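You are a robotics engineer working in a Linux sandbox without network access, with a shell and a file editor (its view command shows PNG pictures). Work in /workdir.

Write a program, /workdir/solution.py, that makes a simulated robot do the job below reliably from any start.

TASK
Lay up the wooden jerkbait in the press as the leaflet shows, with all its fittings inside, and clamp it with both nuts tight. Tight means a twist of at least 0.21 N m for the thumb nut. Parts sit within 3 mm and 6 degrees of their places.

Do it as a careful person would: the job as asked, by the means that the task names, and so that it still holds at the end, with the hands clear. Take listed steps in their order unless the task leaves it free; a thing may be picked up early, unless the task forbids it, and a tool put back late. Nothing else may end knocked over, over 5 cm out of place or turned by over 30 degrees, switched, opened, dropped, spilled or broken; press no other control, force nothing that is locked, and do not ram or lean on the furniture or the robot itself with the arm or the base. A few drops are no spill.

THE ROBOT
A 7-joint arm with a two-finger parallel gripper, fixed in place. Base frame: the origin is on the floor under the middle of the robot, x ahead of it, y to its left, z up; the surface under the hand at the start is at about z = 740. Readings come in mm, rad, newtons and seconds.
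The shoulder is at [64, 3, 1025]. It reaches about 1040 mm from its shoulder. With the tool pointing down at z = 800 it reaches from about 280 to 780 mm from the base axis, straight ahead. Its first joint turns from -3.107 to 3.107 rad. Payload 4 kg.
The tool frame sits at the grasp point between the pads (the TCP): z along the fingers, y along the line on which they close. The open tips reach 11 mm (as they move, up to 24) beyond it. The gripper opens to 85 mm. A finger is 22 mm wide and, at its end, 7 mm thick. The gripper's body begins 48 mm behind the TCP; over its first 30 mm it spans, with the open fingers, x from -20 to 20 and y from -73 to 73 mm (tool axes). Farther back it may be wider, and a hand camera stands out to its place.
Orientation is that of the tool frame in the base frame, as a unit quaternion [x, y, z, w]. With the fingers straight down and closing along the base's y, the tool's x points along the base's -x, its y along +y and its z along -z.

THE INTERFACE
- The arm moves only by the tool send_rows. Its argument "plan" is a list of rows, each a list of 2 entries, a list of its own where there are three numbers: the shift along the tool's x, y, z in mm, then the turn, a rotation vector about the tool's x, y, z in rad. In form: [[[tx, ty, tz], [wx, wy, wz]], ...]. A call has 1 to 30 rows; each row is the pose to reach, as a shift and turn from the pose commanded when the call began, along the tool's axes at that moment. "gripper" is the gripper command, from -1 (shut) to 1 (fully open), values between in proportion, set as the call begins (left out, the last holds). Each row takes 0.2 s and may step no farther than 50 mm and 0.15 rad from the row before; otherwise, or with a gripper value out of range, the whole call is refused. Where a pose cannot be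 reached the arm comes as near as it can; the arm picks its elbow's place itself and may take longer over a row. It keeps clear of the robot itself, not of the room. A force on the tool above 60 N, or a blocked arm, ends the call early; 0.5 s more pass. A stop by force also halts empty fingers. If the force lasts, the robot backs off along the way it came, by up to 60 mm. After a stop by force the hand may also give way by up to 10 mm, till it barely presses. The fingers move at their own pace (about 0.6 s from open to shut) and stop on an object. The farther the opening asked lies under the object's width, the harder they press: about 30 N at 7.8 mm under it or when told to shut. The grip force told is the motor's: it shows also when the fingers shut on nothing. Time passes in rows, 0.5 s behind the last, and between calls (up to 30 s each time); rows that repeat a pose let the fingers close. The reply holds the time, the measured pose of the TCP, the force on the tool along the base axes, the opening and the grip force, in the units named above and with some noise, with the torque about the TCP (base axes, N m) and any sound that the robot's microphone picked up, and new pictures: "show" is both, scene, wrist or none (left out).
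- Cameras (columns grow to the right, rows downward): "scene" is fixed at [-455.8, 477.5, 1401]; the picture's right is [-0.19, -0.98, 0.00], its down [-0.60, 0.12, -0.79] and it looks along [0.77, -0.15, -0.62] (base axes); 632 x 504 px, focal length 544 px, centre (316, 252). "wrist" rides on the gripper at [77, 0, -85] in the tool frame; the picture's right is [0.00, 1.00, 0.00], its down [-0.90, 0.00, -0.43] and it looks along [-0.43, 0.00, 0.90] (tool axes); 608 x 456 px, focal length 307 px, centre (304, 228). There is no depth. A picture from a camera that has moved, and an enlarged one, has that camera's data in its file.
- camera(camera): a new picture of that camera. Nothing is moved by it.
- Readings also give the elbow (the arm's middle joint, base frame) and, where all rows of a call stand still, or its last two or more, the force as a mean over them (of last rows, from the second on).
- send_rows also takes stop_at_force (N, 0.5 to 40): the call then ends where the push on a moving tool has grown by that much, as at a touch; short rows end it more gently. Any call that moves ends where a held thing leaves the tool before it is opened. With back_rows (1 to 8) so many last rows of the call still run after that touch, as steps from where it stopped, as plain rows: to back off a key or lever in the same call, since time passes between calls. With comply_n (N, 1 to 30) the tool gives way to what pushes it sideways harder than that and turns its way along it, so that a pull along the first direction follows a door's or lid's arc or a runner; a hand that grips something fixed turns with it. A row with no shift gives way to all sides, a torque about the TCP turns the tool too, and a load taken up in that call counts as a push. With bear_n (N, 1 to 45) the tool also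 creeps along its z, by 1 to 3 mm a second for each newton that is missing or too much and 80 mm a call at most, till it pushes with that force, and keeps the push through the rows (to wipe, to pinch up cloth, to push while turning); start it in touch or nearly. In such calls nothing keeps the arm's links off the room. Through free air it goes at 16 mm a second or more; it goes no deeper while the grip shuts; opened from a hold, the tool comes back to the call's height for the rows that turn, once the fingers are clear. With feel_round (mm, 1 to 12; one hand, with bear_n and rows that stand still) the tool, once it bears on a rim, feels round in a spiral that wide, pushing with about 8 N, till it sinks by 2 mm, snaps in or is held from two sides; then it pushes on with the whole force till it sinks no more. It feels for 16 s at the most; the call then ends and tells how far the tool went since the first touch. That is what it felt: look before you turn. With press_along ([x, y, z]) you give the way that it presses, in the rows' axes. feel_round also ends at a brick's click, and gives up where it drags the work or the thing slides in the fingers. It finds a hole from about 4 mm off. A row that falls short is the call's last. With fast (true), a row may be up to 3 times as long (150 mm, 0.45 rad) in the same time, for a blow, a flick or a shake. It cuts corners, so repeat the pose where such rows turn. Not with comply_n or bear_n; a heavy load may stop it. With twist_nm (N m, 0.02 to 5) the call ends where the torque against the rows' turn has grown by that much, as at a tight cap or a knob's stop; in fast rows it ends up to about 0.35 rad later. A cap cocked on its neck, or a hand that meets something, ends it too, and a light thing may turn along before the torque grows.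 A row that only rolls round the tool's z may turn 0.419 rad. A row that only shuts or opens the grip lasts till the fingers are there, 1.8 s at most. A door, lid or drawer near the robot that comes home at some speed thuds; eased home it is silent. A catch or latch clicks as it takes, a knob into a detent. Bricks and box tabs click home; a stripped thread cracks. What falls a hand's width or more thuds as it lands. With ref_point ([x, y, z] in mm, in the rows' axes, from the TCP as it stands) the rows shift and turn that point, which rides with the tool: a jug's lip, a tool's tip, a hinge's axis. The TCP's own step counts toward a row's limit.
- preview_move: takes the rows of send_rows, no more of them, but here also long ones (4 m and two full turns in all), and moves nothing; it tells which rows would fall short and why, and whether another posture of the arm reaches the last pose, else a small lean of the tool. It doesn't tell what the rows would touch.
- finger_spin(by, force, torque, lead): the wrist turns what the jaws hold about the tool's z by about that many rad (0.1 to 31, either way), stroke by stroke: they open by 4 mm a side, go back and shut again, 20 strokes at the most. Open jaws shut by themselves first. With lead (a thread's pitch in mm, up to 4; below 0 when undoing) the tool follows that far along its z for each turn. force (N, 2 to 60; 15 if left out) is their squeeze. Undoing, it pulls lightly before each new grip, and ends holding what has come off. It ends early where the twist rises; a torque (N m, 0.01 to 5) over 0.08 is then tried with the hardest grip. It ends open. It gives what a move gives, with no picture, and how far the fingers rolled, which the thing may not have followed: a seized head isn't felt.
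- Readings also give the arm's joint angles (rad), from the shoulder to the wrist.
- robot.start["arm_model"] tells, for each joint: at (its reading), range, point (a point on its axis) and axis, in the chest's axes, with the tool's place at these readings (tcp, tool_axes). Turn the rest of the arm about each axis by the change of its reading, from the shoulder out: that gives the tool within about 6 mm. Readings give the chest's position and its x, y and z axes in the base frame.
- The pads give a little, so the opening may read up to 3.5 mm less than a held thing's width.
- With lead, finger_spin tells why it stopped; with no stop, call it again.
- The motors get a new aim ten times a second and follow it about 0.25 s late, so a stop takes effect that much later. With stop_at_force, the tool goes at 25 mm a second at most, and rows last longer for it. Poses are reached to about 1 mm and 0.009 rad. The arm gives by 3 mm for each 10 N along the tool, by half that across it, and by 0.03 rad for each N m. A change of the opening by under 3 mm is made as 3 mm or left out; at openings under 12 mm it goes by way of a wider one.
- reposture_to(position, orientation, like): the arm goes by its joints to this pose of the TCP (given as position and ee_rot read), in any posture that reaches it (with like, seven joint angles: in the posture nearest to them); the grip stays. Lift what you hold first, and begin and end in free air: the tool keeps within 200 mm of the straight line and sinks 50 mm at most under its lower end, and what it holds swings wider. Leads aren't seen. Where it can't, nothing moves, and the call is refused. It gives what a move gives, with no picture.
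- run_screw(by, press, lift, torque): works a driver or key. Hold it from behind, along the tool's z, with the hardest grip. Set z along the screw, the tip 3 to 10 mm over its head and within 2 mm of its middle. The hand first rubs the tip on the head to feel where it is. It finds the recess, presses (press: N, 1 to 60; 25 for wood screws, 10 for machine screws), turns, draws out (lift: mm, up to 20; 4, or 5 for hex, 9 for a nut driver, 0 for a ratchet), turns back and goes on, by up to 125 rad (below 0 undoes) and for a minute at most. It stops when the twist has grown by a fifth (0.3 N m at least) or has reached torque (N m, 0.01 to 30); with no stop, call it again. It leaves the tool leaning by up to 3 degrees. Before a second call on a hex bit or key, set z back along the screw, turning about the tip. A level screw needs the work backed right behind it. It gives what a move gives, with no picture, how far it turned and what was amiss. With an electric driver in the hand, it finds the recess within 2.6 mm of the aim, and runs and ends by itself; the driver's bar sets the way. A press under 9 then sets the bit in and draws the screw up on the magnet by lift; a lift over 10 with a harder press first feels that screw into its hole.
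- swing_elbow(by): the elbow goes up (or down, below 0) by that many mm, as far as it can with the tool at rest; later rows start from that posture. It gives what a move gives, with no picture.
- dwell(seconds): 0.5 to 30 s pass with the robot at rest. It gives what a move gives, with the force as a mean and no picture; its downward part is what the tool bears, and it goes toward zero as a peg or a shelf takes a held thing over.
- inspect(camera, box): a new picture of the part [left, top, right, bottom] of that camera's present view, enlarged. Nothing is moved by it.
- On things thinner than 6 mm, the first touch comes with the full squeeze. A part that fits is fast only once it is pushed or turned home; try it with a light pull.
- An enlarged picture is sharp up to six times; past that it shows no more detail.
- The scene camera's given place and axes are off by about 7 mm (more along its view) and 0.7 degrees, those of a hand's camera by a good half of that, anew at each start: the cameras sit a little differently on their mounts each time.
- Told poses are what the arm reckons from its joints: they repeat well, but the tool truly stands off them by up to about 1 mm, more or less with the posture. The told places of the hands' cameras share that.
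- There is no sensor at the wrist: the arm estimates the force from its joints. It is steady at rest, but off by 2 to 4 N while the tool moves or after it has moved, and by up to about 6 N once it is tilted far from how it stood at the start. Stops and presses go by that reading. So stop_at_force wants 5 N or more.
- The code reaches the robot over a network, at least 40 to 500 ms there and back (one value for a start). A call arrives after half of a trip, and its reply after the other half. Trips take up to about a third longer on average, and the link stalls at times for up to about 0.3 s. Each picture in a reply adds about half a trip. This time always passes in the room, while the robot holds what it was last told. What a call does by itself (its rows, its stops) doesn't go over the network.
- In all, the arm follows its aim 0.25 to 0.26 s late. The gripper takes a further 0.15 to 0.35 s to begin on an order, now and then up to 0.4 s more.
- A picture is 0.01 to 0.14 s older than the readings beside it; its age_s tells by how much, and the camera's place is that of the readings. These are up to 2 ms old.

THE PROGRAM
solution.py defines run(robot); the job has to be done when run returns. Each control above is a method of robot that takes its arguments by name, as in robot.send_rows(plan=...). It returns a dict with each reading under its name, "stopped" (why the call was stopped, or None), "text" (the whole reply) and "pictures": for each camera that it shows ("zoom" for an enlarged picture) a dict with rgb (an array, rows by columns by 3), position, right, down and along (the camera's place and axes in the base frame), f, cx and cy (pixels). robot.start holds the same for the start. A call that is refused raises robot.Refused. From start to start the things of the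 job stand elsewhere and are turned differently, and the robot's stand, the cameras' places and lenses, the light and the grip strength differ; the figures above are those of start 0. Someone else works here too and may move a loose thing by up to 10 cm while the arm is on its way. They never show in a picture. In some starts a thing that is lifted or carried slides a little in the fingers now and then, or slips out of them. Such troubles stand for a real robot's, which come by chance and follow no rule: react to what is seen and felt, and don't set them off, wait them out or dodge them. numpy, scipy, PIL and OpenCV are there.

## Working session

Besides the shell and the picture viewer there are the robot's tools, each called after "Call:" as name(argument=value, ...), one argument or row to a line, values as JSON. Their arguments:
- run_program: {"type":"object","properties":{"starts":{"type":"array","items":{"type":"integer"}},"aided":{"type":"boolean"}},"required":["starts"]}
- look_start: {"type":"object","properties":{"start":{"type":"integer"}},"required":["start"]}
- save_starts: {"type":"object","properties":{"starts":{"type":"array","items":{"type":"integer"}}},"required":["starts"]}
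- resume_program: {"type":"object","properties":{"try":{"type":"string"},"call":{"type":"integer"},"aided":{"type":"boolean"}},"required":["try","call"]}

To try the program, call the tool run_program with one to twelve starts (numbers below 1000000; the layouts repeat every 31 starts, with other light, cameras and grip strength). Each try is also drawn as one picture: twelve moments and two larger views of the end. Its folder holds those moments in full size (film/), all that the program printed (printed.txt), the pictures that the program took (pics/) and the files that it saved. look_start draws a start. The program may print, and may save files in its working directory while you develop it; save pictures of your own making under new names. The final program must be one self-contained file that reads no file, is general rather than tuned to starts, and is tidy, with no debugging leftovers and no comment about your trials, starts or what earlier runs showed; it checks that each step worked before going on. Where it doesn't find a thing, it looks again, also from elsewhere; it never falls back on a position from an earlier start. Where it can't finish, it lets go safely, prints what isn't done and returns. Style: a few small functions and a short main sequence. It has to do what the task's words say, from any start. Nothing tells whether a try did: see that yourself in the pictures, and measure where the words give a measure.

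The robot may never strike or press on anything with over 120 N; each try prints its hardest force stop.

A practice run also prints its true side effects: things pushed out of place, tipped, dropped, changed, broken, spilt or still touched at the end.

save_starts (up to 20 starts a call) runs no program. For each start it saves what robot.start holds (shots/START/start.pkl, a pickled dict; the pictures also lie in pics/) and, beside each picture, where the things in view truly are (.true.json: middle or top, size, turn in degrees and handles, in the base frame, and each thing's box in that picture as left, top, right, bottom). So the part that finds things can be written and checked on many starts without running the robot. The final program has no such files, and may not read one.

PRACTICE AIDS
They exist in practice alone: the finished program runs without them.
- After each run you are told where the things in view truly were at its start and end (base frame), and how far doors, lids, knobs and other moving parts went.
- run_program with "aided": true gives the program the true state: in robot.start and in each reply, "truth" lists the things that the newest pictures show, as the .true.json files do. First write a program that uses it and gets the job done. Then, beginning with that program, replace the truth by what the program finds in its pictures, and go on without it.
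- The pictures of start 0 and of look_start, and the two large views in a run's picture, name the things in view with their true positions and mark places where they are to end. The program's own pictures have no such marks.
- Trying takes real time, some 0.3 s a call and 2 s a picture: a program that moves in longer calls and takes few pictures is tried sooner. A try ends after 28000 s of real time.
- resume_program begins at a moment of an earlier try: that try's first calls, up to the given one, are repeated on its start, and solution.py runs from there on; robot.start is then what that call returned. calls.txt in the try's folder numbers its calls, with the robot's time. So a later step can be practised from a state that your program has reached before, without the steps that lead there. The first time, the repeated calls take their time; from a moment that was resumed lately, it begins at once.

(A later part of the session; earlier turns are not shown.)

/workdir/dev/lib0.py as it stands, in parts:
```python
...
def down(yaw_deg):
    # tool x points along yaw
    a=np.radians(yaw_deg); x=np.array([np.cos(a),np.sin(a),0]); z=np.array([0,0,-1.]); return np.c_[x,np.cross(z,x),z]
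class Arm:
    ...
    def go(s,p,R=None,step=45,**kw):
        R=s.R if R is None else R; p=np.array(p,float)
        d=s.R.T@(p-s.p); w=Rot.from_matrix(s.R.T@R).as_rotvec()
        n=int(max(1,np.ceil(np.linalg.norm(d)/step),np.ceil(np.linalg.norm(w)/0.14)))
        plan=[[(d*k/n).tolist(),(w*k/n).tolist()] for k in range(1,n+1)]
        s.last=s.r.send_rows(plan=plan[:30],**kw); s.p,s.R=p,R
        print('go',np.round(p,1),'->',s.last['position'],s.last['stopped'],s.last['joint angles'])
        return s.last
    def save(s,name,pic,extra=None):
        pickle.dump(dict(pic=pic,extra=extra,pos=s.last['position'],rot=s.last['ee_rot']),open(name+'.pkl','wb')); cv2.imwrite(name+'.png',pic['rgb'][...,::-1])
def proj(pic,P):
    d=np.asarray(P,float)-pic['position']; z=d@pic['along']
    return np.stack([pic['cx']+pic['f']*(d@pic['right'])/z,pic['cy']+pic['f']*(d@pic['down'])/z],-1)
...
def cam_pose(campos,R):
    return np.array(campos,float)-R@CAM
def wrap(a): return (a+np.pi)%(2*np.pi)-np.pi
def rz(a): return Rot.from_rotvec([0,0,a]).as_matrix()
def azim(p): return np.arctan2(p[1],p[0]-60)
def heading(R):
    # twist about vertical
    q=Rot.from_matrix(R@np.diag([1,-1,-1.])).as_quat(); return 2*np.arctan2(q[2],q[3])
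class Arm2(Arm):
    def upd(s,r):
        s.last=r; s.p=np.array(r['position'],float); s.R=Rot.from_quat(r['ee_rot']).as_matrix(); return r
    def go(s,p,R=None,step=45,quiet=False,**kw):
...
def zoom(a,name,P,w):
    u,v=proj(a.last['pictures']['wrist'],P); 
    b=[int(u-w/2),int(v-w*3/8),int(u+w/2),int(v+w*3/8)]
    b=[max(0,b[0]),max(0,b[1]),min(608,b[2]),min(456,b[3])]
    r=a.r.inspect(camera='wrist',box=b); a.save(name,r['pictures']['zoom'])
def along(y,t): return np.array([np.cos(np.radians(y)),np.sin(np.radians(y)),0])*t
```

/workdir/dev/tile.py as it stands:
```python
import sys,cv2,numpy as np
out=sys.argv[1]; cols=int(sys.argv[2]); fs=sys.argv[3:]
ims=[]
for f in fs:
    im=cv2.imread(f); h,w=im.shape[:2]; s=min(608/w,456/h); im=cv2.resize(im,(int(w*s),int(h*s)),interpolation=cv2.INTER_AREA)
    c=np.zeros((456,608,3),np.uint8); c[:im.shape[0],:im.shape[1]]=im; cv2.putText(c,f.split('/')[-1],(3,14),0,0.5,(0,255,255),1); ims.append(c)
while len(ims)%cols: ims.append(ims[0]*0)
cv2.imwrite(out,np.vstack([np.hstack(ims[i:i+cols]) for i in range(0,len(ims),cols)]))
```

View /workdir/dev/t1.png

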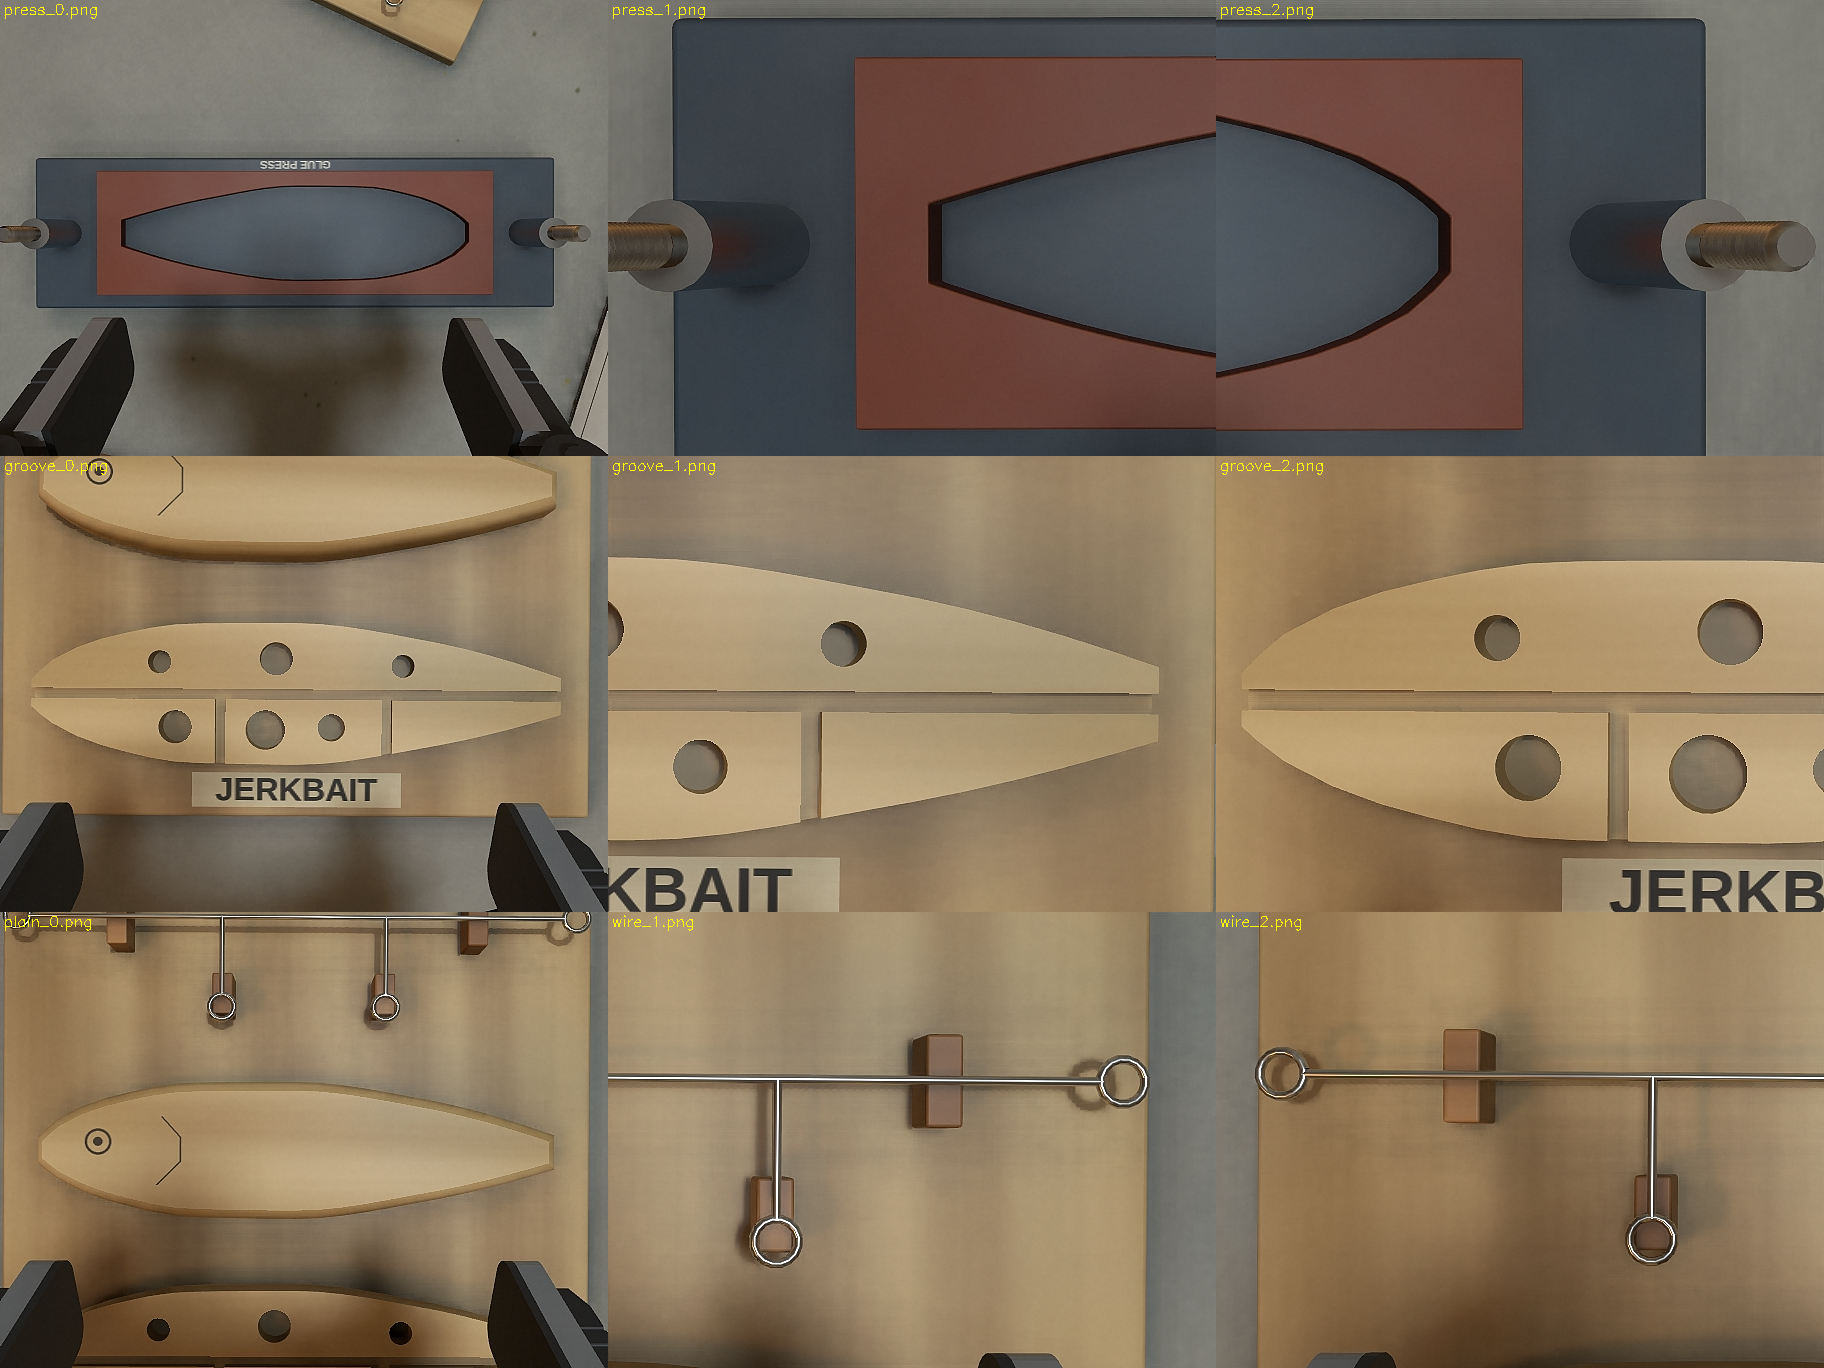

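View /workdir/dev/t2.png

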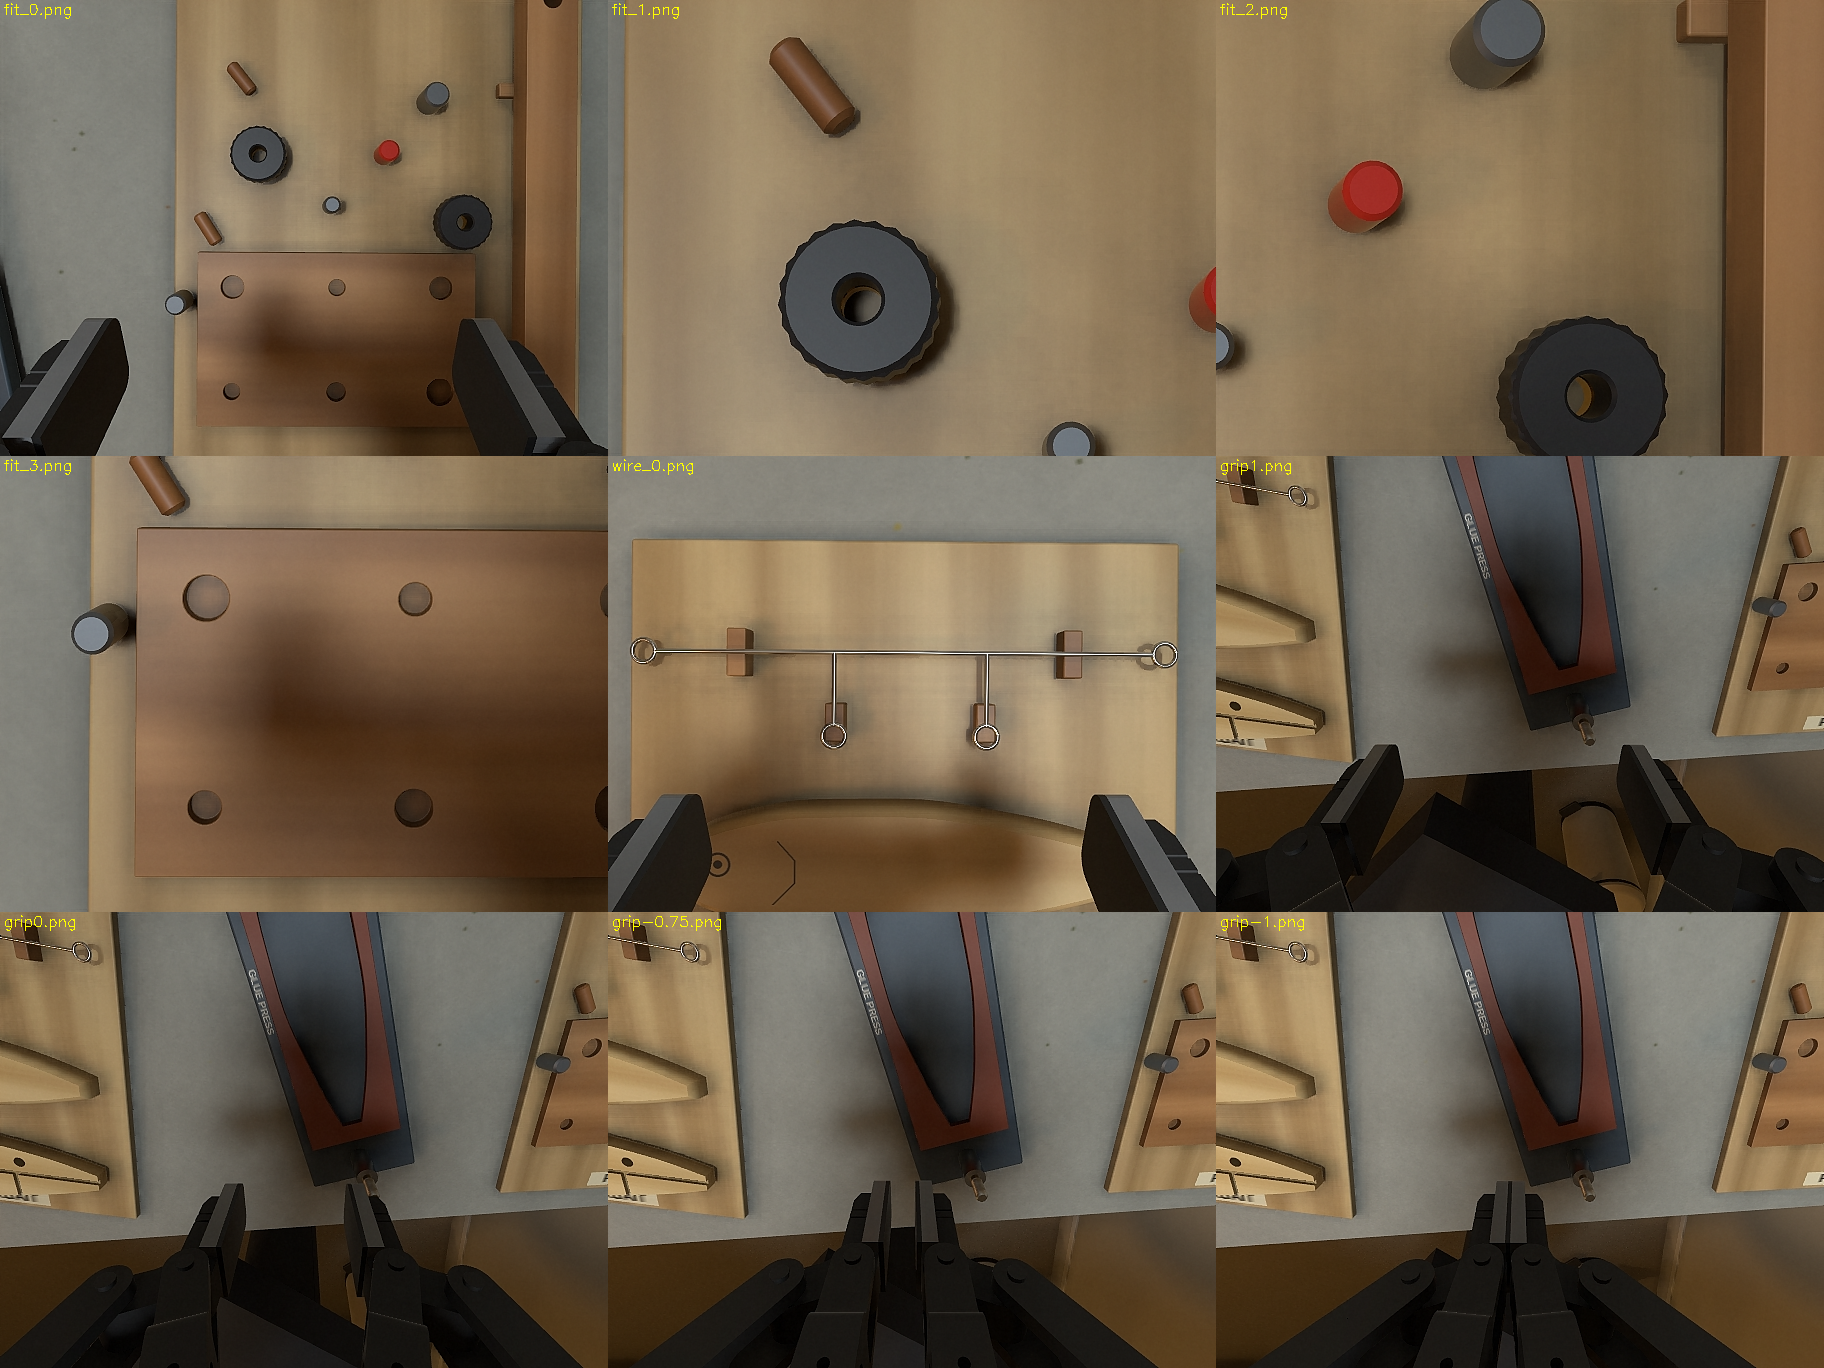

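```bash
cd /workdir && cat > solution.py <<'E'
import sys; sys.path.insert(0,'/workdir/dev')
from lib0 import *
def run(robot):
    a=Arm2(robot)
    def repo(p,R):
        az=azim(p)
        a.upd(robot.reposture_to(position=list(map(float,p)),orientation=Rot.from_matrix(R).as_quat().tolist(),like=[az,0.4,0,1.5,0,1.3,float(wrap(heading(R)-az))]))
    repo([400,280,1000],down(40))
    def look(name,P,yaw,dist,ws,t=0.44,roll=0):
        R=down(yaw)@Rot.from_rotvec([roll,t,0]).as_matrix()
        ax=R@np.array([-0.43,0,0.903])
        r=a.go(cam_pose(np.array(P)-dist*ax,R),R); 
        a.upd(robot.send_rows(plan=[[[0,0,0],[0,0,0]]],show='wrist')); a.save(name,a.last['pictures']['wrist'])
        for k,(d,w) in enumerate(ws): zoom(a,f'{name}_{k}',np.array(P)+d,w)
    e=along(-124,1)
    for i,(yaw,t,d) in enumerate([(146,0.44,260),(146,0,260),(100,0,300),(56,0,300),(56,0.44,300),(-34,0,260),(-34,0.44,260),(-80,0,300),(-34,-0.3,260)]):
        look(f'p{i}',[475,323,760],yaw,d,[(e*85,230),(-e*85,230)],t)
    repo([400,280,1000],down(40))
    look('stud',np.array([475,323,790])+e*135,-34,230,[(0,130)],-0.5)
    repo([400,280,1000],down(40))
    e=along(-59,1)
    for i,(yaw,t,d) in enumerate([(31,0.44,220),(31,-0.2,220),(-149+360,0.0,220)]):
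        look(f'g{i}',[193,453,766],yaw,d,[(e*50,170),(-e*50,170)],t)
    look('pl',[262,494,766],31,220,[(e*50,170),(-e*50,170)],0.44)
    look('pl2',[262,494,766],31,220,[(e*50,170),(-e*50,170)],-0.2)
    look('w',[325,531,762],31,220,[(e*55,190),(-e*55,190)],0.44)
    repo([400,280,1000],down(40))
    look('nut',[638,186,757],110,240,[(0,102),(np.array([8,-49,0]),102),(np.array([51,-51,0]),102)],-0.55)
    look('bar',[712,36,771],134,260,[(along(44,120),150),(along(44,-120),150)],0.2)
    repo([330,330,900],down(45))
    a.go([450,470,860],down(225-45+20)@Rot.from_rotvec([0,0,0]).as_matrix())
    for g in [1,0,-0.6,-1]:
        a.upd(robot.send_rows(plan=[[[0,0,0],[0,0,0]]],gripper=g,show='wrist')); a.save(f'grip{g}',a.last['pictures']['wrist'],a.last['grip_width'])
        w=a.last['grip_width']
        for s in (-1,1):
            zoom(a,f'grip{g}_{s}',a.p+a.R@[0,s*w/2,8],130)
E
```

```text
(no output)
```

Call:
run_program(
  starts=[5],
)

```text
start 5: the program ran to its end; ended at 102 s after 92 calls; force stops 0; side effects: none; picture: runs/007_start5/film.png
truly, at the start (base frame, mm): glue press middle [475.0, 323.0, 777.0], turned -124.0 degrees; grooved lure half middle [193.0, 453.0, 757.0], turned -59.0 degrees; wire harness middle [325.0, 531.0, 762.0], turned -59.0 degrees; large lead weight middle [729.0, 138.0, 759.0], turned -85.0 degrees; medium lead weight middle [547.0, 161.0, 759.0], turned -112.0 degrees; small lead weight middle [646.0, 137.0, 759.0], turned -155.0 degrees; red rattle middle [689.0, 135.0, 759.0], turned 93.0 degrees; beech dowel middle [663.0, 225.0, 753.0], turned -8.0 degrees; beech dowel middle [587.0, 179.0, 753.0], turned 166.0 degrees; plain lure half middle [262.0, 494.0, 757.0], turned -59.0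 degrees; clamp bar middle [712.0, 36.0, 763.0], turned 44.0 degrees; thumb nut middle [638.0, 186.0, 757.0], turned -46.0 degrees; thumb nut middle [690.0, 77.0, 757.0], turned -34.0 degrees; weights board middle [650.0, 101.0, 747.0], turned -46.0 degrees
truly, at the end (base frame, mm): glue press middle [475.0, 323.0, 777.0], turned -124.0 degrees; grooved lure half middle [193.0, 453.0, 757.0], turned -59.0 degrees; wire harness middle [325.0, 531.0, 762.0], turned -59.0 degrees; large lead weight middle [729.0, 138.0, 759.0], turned -85.0 degrees; medium lead weight middle [547.0, 161.0, 759.0], turned -112.0 degrees; small lead weight middle [646.0, 137.0, 759.0], turned -155.0 degrees; red rattle middle [689.0, 135.0, 759.0], turned 93.0 degrees; beech dowel middle [663.0, 225.0, 753.0], turned -8.0 degrees; beech dowel middle [587.0, 179.0, 753.0], turned 166.0 degrees; plain lure half middle [262.0, 494.0, 757.0], turned -59.0 degrees; clamp bar middle [712.0, 36.0, 763.0], turned 44.0 degrees; thumb nut middle [638.0, 186.0, 757.0], turned -46.0 degrees; thumb nut middle [690.0, 77.0, 757.0], turned -34.0 degrees; jerkbait board middle [266.0, 496.0, 750.0], turned -59.0 degrees; jerkbait leaflet middle [664.0, 560.0, 873.0], turned -51.0 degrees; weights board middle [650.0, 101.0, 747.0], turned -46.0 degrees
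go [501.8 304.9 910.3] err [ 0.4 -0.1  0.5] [3. 2. 0.] None [0.143, 0.89, -0.552, 1.131, 0.016, 1.391, 1.99]
go [446.1 342.5 909.8] err [0.2 0.6 0.1] [-1. -4.  1.] None [0.489, 0.648, -0.401, 1.452, 0.272, 1.094, 1.607]
go [466.  374.2 945.9] err [-0.6 -0.2  0.2] [-4.  1.  2.] None [0.644, 0.663, -0.187, 1.25, 0.122, 1.243, 0.916]
go [504.1 366.1 945.9] err [ 0.5 -0.6  0.2] [ 2. -4. -8.] None [0.684, 0.707, -0.003, 1.152, 0.003, 1.279, 0.283]
go [457.  296.4 950.3] err [0.1 0.  0.1] [ 1.  2. -2.] None [0.372, 0.318, -0.19, 1.929, -0.251, 0.513, 0.63]
go [503.9 303.5 909.8] err [-0.3  0.7  0.2] [-2.  1.  3.] None [0.838, 0.672, 0.417, 1.388, -0.279, 1.14, -0.974]
go [448.2 341.1 910.3] err [-0.  -0.1 -0.1] [ 7. -3.  2.] None [1.379, 0.67, 0.66, 1.59, 0.052, 0.925, -1.47]
go [484.  271.8 945.9] err [-0.4  0.1 -0. ] [-1. -2. -0.] None [0.97, 0.597, 0.667, 1.473, -0.379, 1.203, -1.648]
go [539.3 279.7 892.8] err [ 0.1 -0.6  0.6] [ 4. -1. -3.] None [0.55, 0.838, 0.347, 1.15, -0.496, 1.412, -0.747]
go [464.2 167.4 887.2] err [ 0.6 -0.4  0.1] [-3.  4.  4.] None [0.286, 0.728, 0.218, 1.466, -0.456, 1.398, -0.501]
go [165.2 436.3 876.3] err [-0.1 -0.9 -0.5] [-2.  4.  3.] None [1.637, 0.435, 0.068, 2.056, 0.721, 0.536, -1.641]
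go [227.1 473.5 873.9] err [-0.7 -0.3  0.6] [ 9. -4. -2.] None [0.937, 0.764, -0.403, 1.381, 0.157, 1.187, -0.787]
go [177.9 443.9 879.7] err [-0.2  0.2  0.3] [1. 2. 4.] None [0.658, 0.857, -1.154, 1.688, 0.841, 1.178, 1.649]
go [234.2 477.3 876.3] err [-0.5  0.4 -0.4] [ 2. -7. -2.] None [1.573, 0.515, 0.206, 1.913, 0.525, 0.487, -1.306]
go [296.1 514.5 873.9] err [-0.2  1.   0. ] [ 2.  4. -2.] None [0.979, 0.901, -0.234, 1.051, 0.068, 1.37, -0.621]
go [297.2 514.3 872.3] err [ 0.5 -0.6 -0. ] [-3.  2.  6.] None [1.367, 0.6, 0.108, 1.744, 0.478, 0.522, -1.122]
go [606.8 271.7 855.6] err [-0.9  1.2 -0.7] [-3.  9.  4.] None [0.681, 1.035, -0.079, 0.935, 0.578, 1.431, 1.04]
go [709.   39.1 924.7] err [ 1.  -0.  -0.9] [8. 1. 6.] None [-0.084, 1.152, -0.463, 0.372, 0.258, 1.778, 2.239]
go [450. 470. 860.] err [0.9 0.1 0.3] [ 1.  4. -1.] None [0.696, 0.916, -0.4, 1.091, 0.333, 1.197, 2.414]
```

```bash
cd /workdir/runs/007_start5; cat printed.txt | cut -c1-150;  python3 /workdir/dev/tile.py /workdir/dev/t1.png 3 stud_0.png nut_0.png nut_1.png g1_1.png pl2_1.png bar_1.png grip1_-1.png grip-0.6_1.png grip-1_1.png
```

```text
go [501.8 304.9 910.3] err [ 0.4 -0.1  0.5] [3. 2. 0.] None [0.143, 0.89, -0.552, 1.131, 0.016, 1.391, 1.99]
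go [446.1 342.5 909.8] err [0.2 0.6 0.1] [-1. -4.  1.] None [0.489, 0.648, -0.401, 1.452, 0.272, 1.094, 1.607]
go [466.  374.2 945.9] err [-0.6 -0.2  0.2] [-4.  1.  2.] None [0.644, 0.663, -0.187, 1.25, 0.122, 1.243, 0.916]
go [504.1 366.1 945.9] err [ 0.5 -0.6  0.2] [ 2. -4. -8.] None [0.684, 0.707, -0.003, 1.152, 0.003, 1.279, 0.283]
go [457.  296.4 950.3] err [0.1 0.  0.1] [ 1.  2. -2.] None [0.372, 0.318, -0.19, 1.929, -0.251, 0.513, 0.63]
go [503.9 303.5 909.8] err [-0.3  0.7  0.2] [-2.  1.  3.] None [0.838, 0.672, 0.417, 1.388, -0.279, 1.14, -0.974]
go [448.2 341.1 910.3] err [-0.  -0.1 -0.1] [ 7. -3.  2.] None [1.379, 0.67, 0.66, 1.59, 0.052, 0.925, -1.47]
go [484.  271.8 945.9] err [-0.4  0.1 -0. ] [-1. -2. -0.] None [0.97, 0.597, 0.667, 1.473, -0.379, 1.203, -1.648]
go [539.3 279.7 892.8] err [ 0.1 -0.6  0.6] [ 4. -1. -3.] None [0.55, 0.838, 0.347, 1.15, -0.496, 1.412, -0.747]
go [464.2 167.4 887.2] err [ 0.6 -0.4  0.1] [-3.  4.  4.] None [0.286, 0.728, 0.218, 1.466, -0.456, 1.398, -0.501]
go [165.2 436.3 876.3] err [-0.1 -0.9 -0.5] [-2.  4.  3.] None [1.637, 0.435, 0.068, 2.056, 0.721, 0.536, -1.641]
go [227.1 473.5 873.9] err [-0.7 -0.3  0.6] [ 9. -4. -2.] None [0.937, 0.764, -0.403, 1.381, 0.157, 1.187, -0.787]
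go [177.9 443.9 879.7] err [-0.2  0.2  0.3] [1. 2. 4.] None [0.658, 0.857, -1.154, 1.688, 0.841, 1.178, 1.649]
go [234.2 477.3 876.3] err [-0.5  0.4 -0.4] [ 2. -7. -2.] None [1.573, 0.515, 0.206, 1.913, 0.525, 0.487, -1.306]
go [296.1 514.5 873.9] err [-0.2  1.   0. ] [ 2.  4. -2.] None [0.979, 0.901, -0.234, 1.051, 0.068, 1.37, -0.621]
go [297.2 514.3 872.3] err [ 0.5 -0.6 -0. ] [-3.  2.  6.] None [1.367, 0.6, 0.108, 1.744, 0.478, 0.522, -1.122]
go [606.8 271.7 855.6] err [-0.9  1.2 -0.7] [-3.  9.  4.] None [0.681, 1.035, -0.079, 0.935, 0.578, 1.431, 1.04]
go [709.   39.1 924.7] err [ 1.  -0.  -0.9] [8. 1. 6.] None [-0.084, 1.152, -0.463, 0.372, 0.258, 1.778, 2.239]
go [450. 470. 860.] err [0.9 0.1 0.3] [ 1.  4. -1.] None [0.696, 0.916, -0.4, 1.091, 0.333, 1.197, 2.414]
```

View /workdir/dev/t1.png

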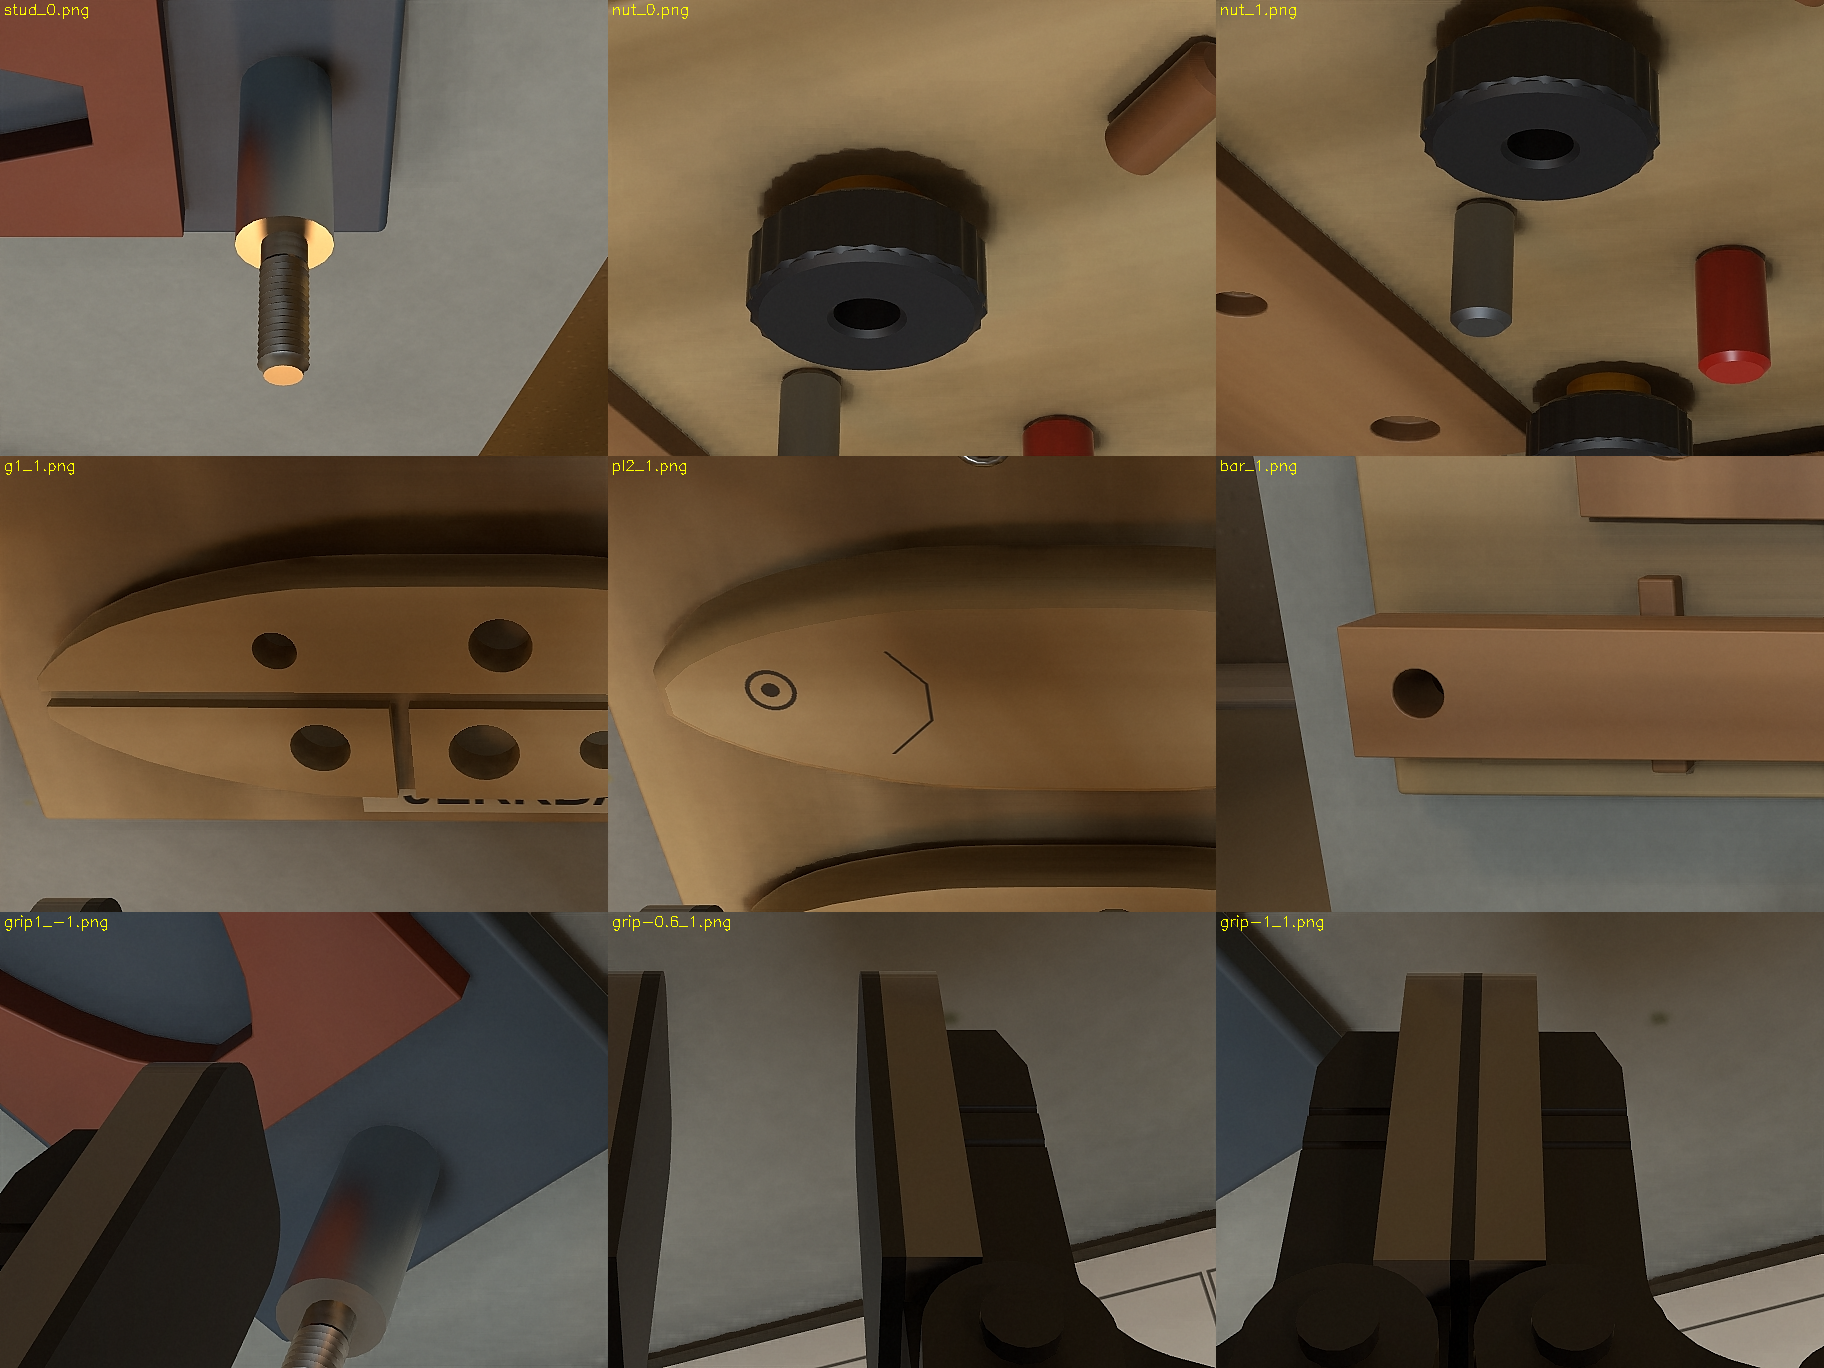

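```bash
cd /workdir && cat > dev/meas.py <<'E'
import sys; sys.path.insert(0,'/workdir/dev')
from lib0 import *
from scipy.optimize import least_squares
from scipy.ndimage import map_coordinates
def load(p): return pickle.load(open(p+'.pkl','rb'))
def corr(pic,m):
    R=np.c_[pic['right'],pic['down'],pic['along']]; R=Rot.from_matrix(R).as_matrix()
    q=dict(pic); q['position']=pic['position']+R@m[:3]; R=R@Rot.from_rotvec(np.array(m[3:6])/100).as_matrix()
    q['right'],q['down'],q['along']=R.T
    if len(m)>6: q['cx']=pic['cx']+m[6]; q['cy']=pic['cy']+m[6]
    else: q['cx']=pic['cx']-.5; q['cy']=pic['cy']-.5
    return q
def ortho(pic,c,yaw,z,ext,res):
    xs=np.arange(ext[0],ext[1],res); ys=np.arange(ext[3],ext[2],-res)
    X,Y=np.meshgrid(xs,ys); a=np.radians(yaw)
    P=np.stack([c[0]+X*np.cos(a)-Y*np.sin(a),c[1]+X*np.sin(a)+Y*np.cos(a),X*0+z],-1)
    uv=proj(pic,P).astype(np.float32)
    return cv2.remap(pic['rgb'],uv[...,0],uv[...,1],cv2.INTER_LINEAR)
def edges(img,uv,n,rng):
    t=np.arange(-rng,rng+.01,.5); S=uv[:,None]+n[:,None]*t[None,:,None]; S=S.astype(np.float32)
    pr=cv2.remap(img,S[...,0],S[...,1],cv2.INTER_LINEAR).reshape(len(uv),len(t),-1)
    g=np.linalg.norm(pr[:,2:]-pr[:,:-2],axis=2); k=np.clip(g.argmax(1),1,g.shape[1]-2); i=np.arange(len(uv))
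    a,b,c=g[i,k-1],g[i,k],g[i,k+1]; off=t[k+1]+.25*(a-c)/np.minimum(a-2*b+c,-1e-6)
    ok=(S[...,0].min(1)>1)&(S[...,0].max(1)<img.shape[1]-2)&(S[...,1].min(1)>1)&(S[...,1].max(1)<img.shape[0]-2)
    return off,b*ok
def poly(pts,step=4,trim=2):
    P=[];T=[]
    pts=np.array(pts,float)
    for a,b in zip(pts,np.roll(pts,-1,0)):
        L=np.linalg.norm(b-a); n=step
        for s in np.linspace(0.08,0.92,n): P.append(a+(b-a)*s); T.append((b-a)/L)
    return np.array(P),np.array(T)
E
cat > dev/cal1.py <<'E'
from meas import *
pics=[load(f'runs/007_start5/p{i}_{k}')['pic'] for i in range(9) for k in range(2)]
print([ (p['f'],p['cx'],p['cy']) for p in pics[:3]])
imgs=[]
for p in pics:
    im=cv2.GaussianBlur(p['rgb'].astype(np.float32),(0,0),.8); imgs.append((im[...,0]-im[...,2])/(im.sum(2)+10)*255)
def model(x):
    cx,cy,yaw,L,W,z=x[6:12]
    P,T=poly([(-L/2,-W/2,z),(L/2,-W/2,z),(L/2,W/2,z),(-L/2,W/2,z)],30)
    R=rz(yaw/100); return P@R.T+[cx,cy,0],T@R.T
x=np.array([0,0,0,0,0,0,475,323,np.radians(-124)*100,232,72,760.])
for rng in [25,15,8,5,4,4]:
    P,T=model(x); obs=[]
    for p,im in zip(pics,imgs):
        q=corr(p,x[:6]); uv=proj(q,P); t=proj(q,P+T)-uv; n=np.c_[-t[:,1],t[:,0]]; n/=np.linalg.norm(n,axis=1)[:,None]
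        off,s=edges(im,uv,n,rng)
        out=np.cross(T,[0,0,1]); hidden=((q['position']-P)*out).sum(1)<0   # side wall not visible
        ok=(s>8)&(hidden|(rng>8))
        obs.append((ok,uv+n*off[:,None],n))
    def res(x,split=False):
        P,T=model(x); r=[((proj(corr(p,x[:6]),P)-e)*n).sum(1)[ok] for p,(ok,e,n) in zip(pics,obs)]
        return r if split else np.concatenate(r)
    s=least_squares(res,x,loss='soft_l1',f_scale=.5); x=s.x
    print(rng,np.round(x,2),np.median(abs(s.fun)),len(s.fun))
print([ (len(r),round(float(np.median(abs(r))),2)) for r in res(x,True) if len(r)])
print(np.sqrt(np.diag(np.linalg.inv(s.jac.T@s.jac))).round(2))
np.save('dev/x5.npy',x)
E
PYTHONPATH=dev python3 dev/cal1.py
```

```text
Traceback (most recent call last):
  File "/workdir/dev/cal1.py", line 1, in <module>
    from meas import *
  File "/workdir/dev/meas.py", line 2, in <module>
    from lib0 import *
  File "/workdir/dev/lib0.py", line 1, in <module>
    import numpy as np, cv2, pickle, os, sys
ModuleNotFoundError: No module named 'cv2'
```

```bash
cd /workdir && cat > dev/geo1.py <<'E'
from meas import *
np.set_printoptions(suppress=True,linewidth=160)
x=np.load('dev/x5.npy'); m=x[:6]
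def L(n,r='007'): return corr(load(f'runs/{r}_start5/{n}')['pic'],m)
def grid(im,ext,res,step=10):
    im=np.clip(im.astype(float)*min(2.5,140/im[im.sum(2)>0].mean()),0,255).astype(np.uint8)[...,::-1].copy()
    for v in np.arange(np.ceil(ext[0]/step)*step,ext[1],step):
        u=int(round((v-ext[0])/res)); cv2.line(im,(u,0),(u,8),(255,255,255)); cv2.putText(im,str(int(v)),(u-10,20),0,.35,(255,255,255))
    for v in np.arange(np.ceil(ext[2]/step)*step,ext[3],step):
        u=int(round((ext[3]-v)/res)); cv2.line(im,(0,u),(8,u),(255,255,255)); cv2.putText(im,str(int(v)),(10,u+4),0,.35,(255,255,255))
    return im
def both(names,c,yaw,z,ext,res):
    a=[ortho(L(n),c,yaw,z,ext,res) for n in names]; o=a[0].copy()
    for b in a[1:]:
        k=cv2.erode((o.sum(2)>0).astype(np.uint8),np.ones((5,5)))==0; o[k]=b[k]
    return o
if __name__=='__main__':
    # triangulate hole circles of grooved half
    names=[f'g{i}_{k}' for i in range(3) for k in range(2)]; pics=[L(n) for n in names]
    ext=(-120,120,-40,40); res=.15
    ims=[grid(both(['p0_0','p0_1'],x[6:8],np.degrees(x[8]/100),x[11],ext,res),ext,res), grid(both(['g0_0','g0_1'],(193,452),-59,766,ext,res),ext,res), grid(both(['pl_0','pl_1'],(262,493),-59,766,ext,res),ext,res)]
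    cv2.imwrite('dev/t1.png',np.vstack(ims))
E
python3 dev/geo1.py
```

```text
(no output)
```

View /workdir/dev/t1.png

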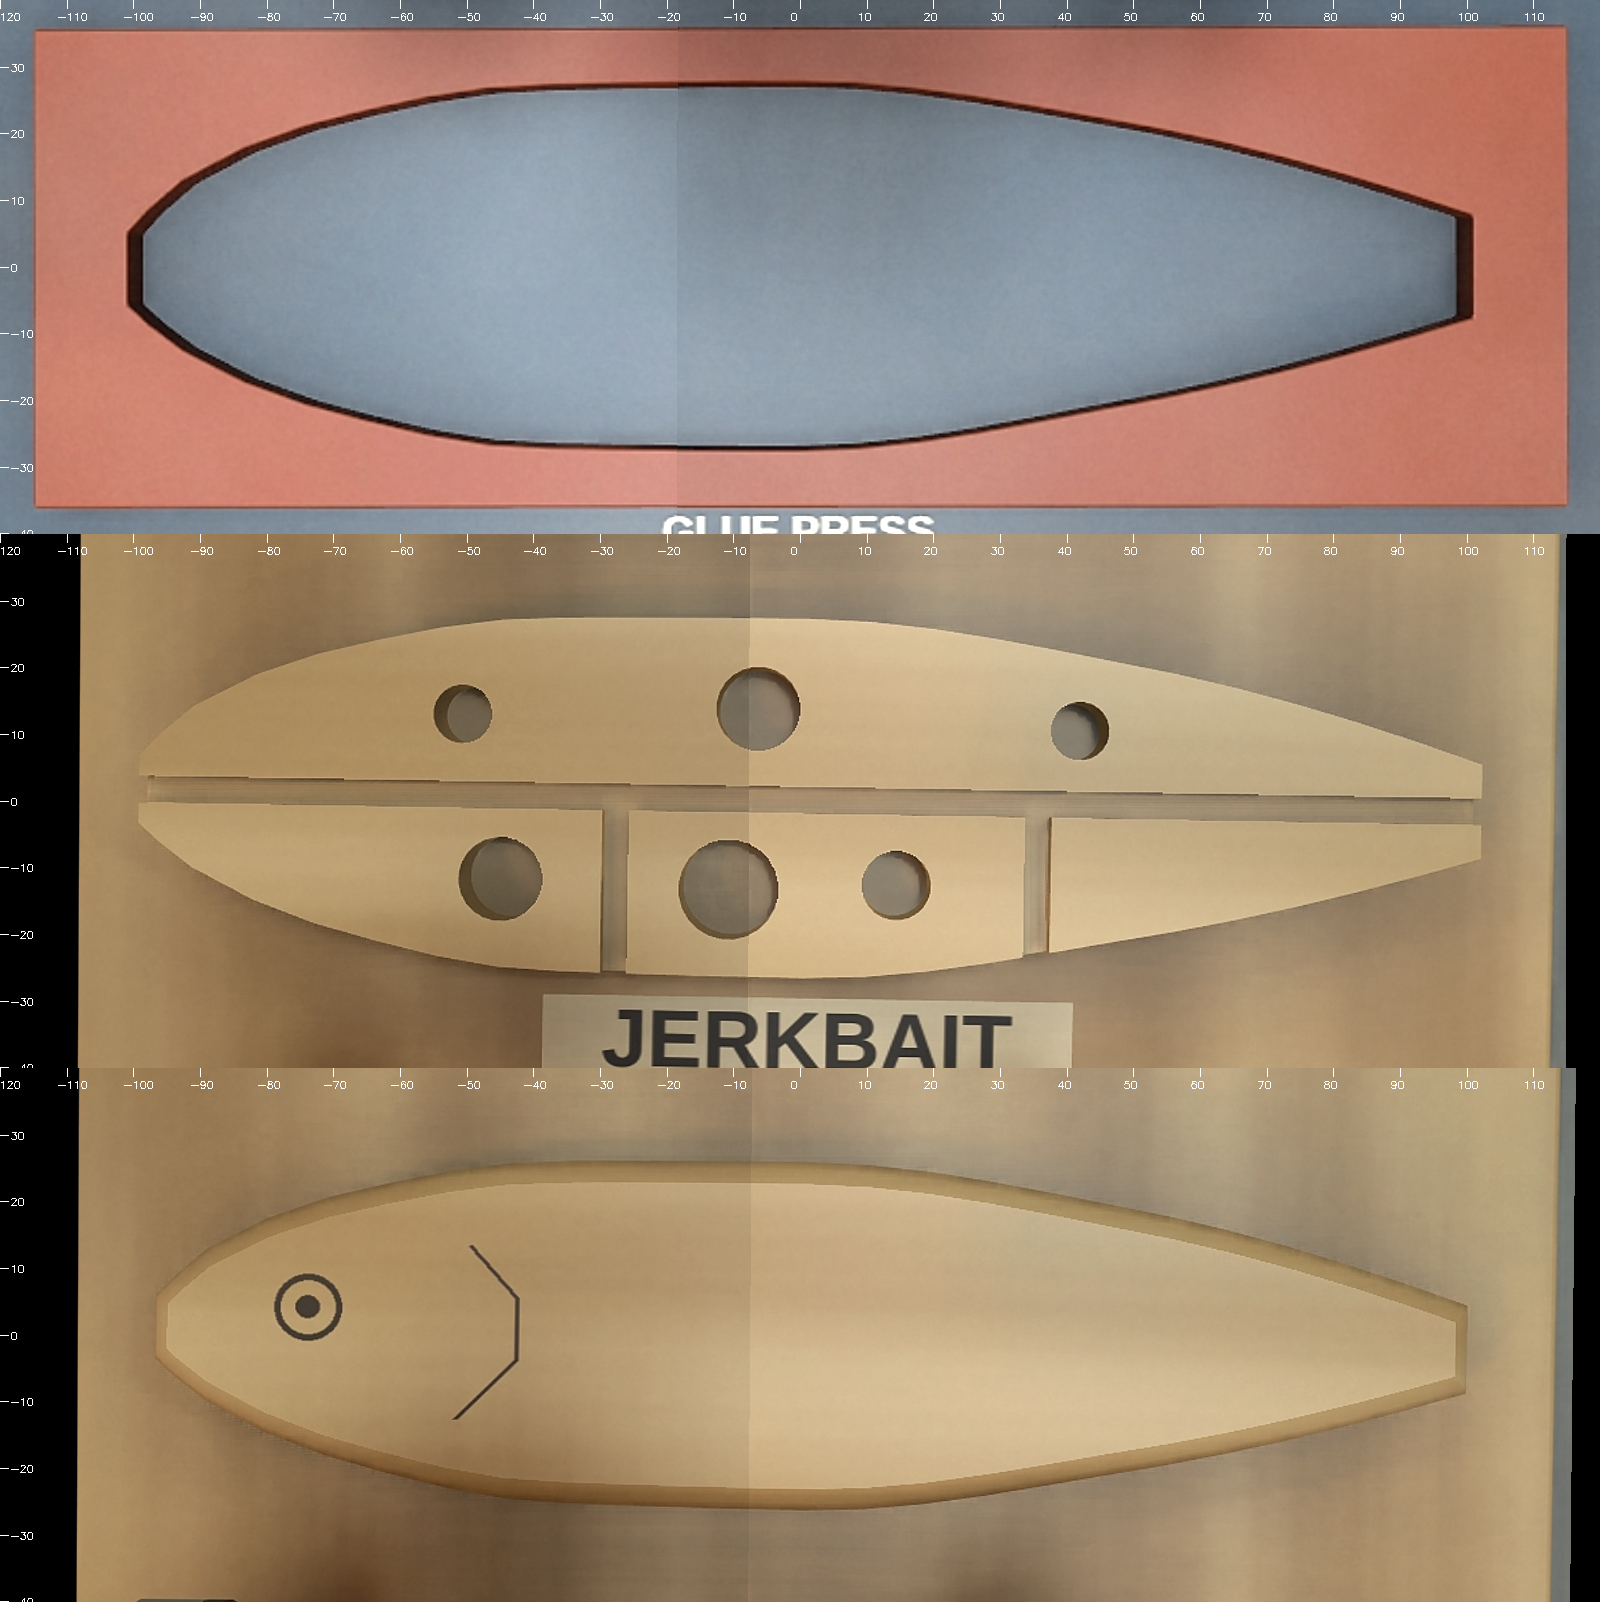

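```bash
cd /workdir && cat > dev/geo2.py <<'E'
from geo1 import *
ims=[]
def toolframe(d,m):
    q=corr(d['pic'],m); p0=d['pic']
    Rc=Rot.from_matrix(np.c_[p0['right'],p0['down'],p0['along']]).as_matrix()
    Rt=Rot.from_quat(d['rot']).as_matrix()
    return Rt.T@Rc, Rt.T@(p0['position']-d['pos']), q, Rt
A=[];B=[]
import glob
for f in glob.glob('runs/00[67]_start5/*.pkl'):
    d=load(f[:-4]); a,b,_,_=toolframe(d,m); A.append(Rot.from_matrix(a)); B.append(b)
Rm=Rot.concatenate(A).mean().as_matrix(); print(Rm.round(4),np.mean(B,0),np.std(B,0),np.degrees(np.arctan2(Rm[0,2],Rm[2,2])))
for g in [1,0,-0.6,-1]:
    w=load(f'runs/007_start5/grip{g}')['extra']; print(g,w)
    row=[]
    for s in (-1,1):
        p=load(f'runs/007_start5/grip{g}_{s}')['pic']; p=dict(p); p['position']=np.array([77,0,-85.]); p['right'],p['down'],p['along']=Rm.T
        q=corr(p,m); res=.1
        ys=np.arange(-10,20,res) ; zs=np.arange(30,-30,-res); Y,Z=np.meshgrid(ys,zs)
        uv=proj(q,np.stack([Y*0+11,s*(Y+w/2),Z],-1)).astype(np.float32)
        row.append(grid(cv2.remap(q['rgb'],uv[...,0],uv[...,1],1),(-10,20,-30,30),res,5))
    ims.append(np.hstack(row))
cv2.imwrite('dev/t1.png',np.vstack([np.hstack(ims[:2]),np.hstack(ims[2:])]))
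E
python3 dev/geo2.py
```

```text
[[ 0.0006 -0.9029 -0.4298]
 [ 1.      0.0003  0.0008]
 [-0.0006 -0.4298  0.9029]] [ 76.70308059  -0.03859474 -85.20707537] [0.47466108 0.49043188 0.27456399] -25.45379149820086
1 85.2
0 42.4
-0.6 17.2
-1 0.0
```

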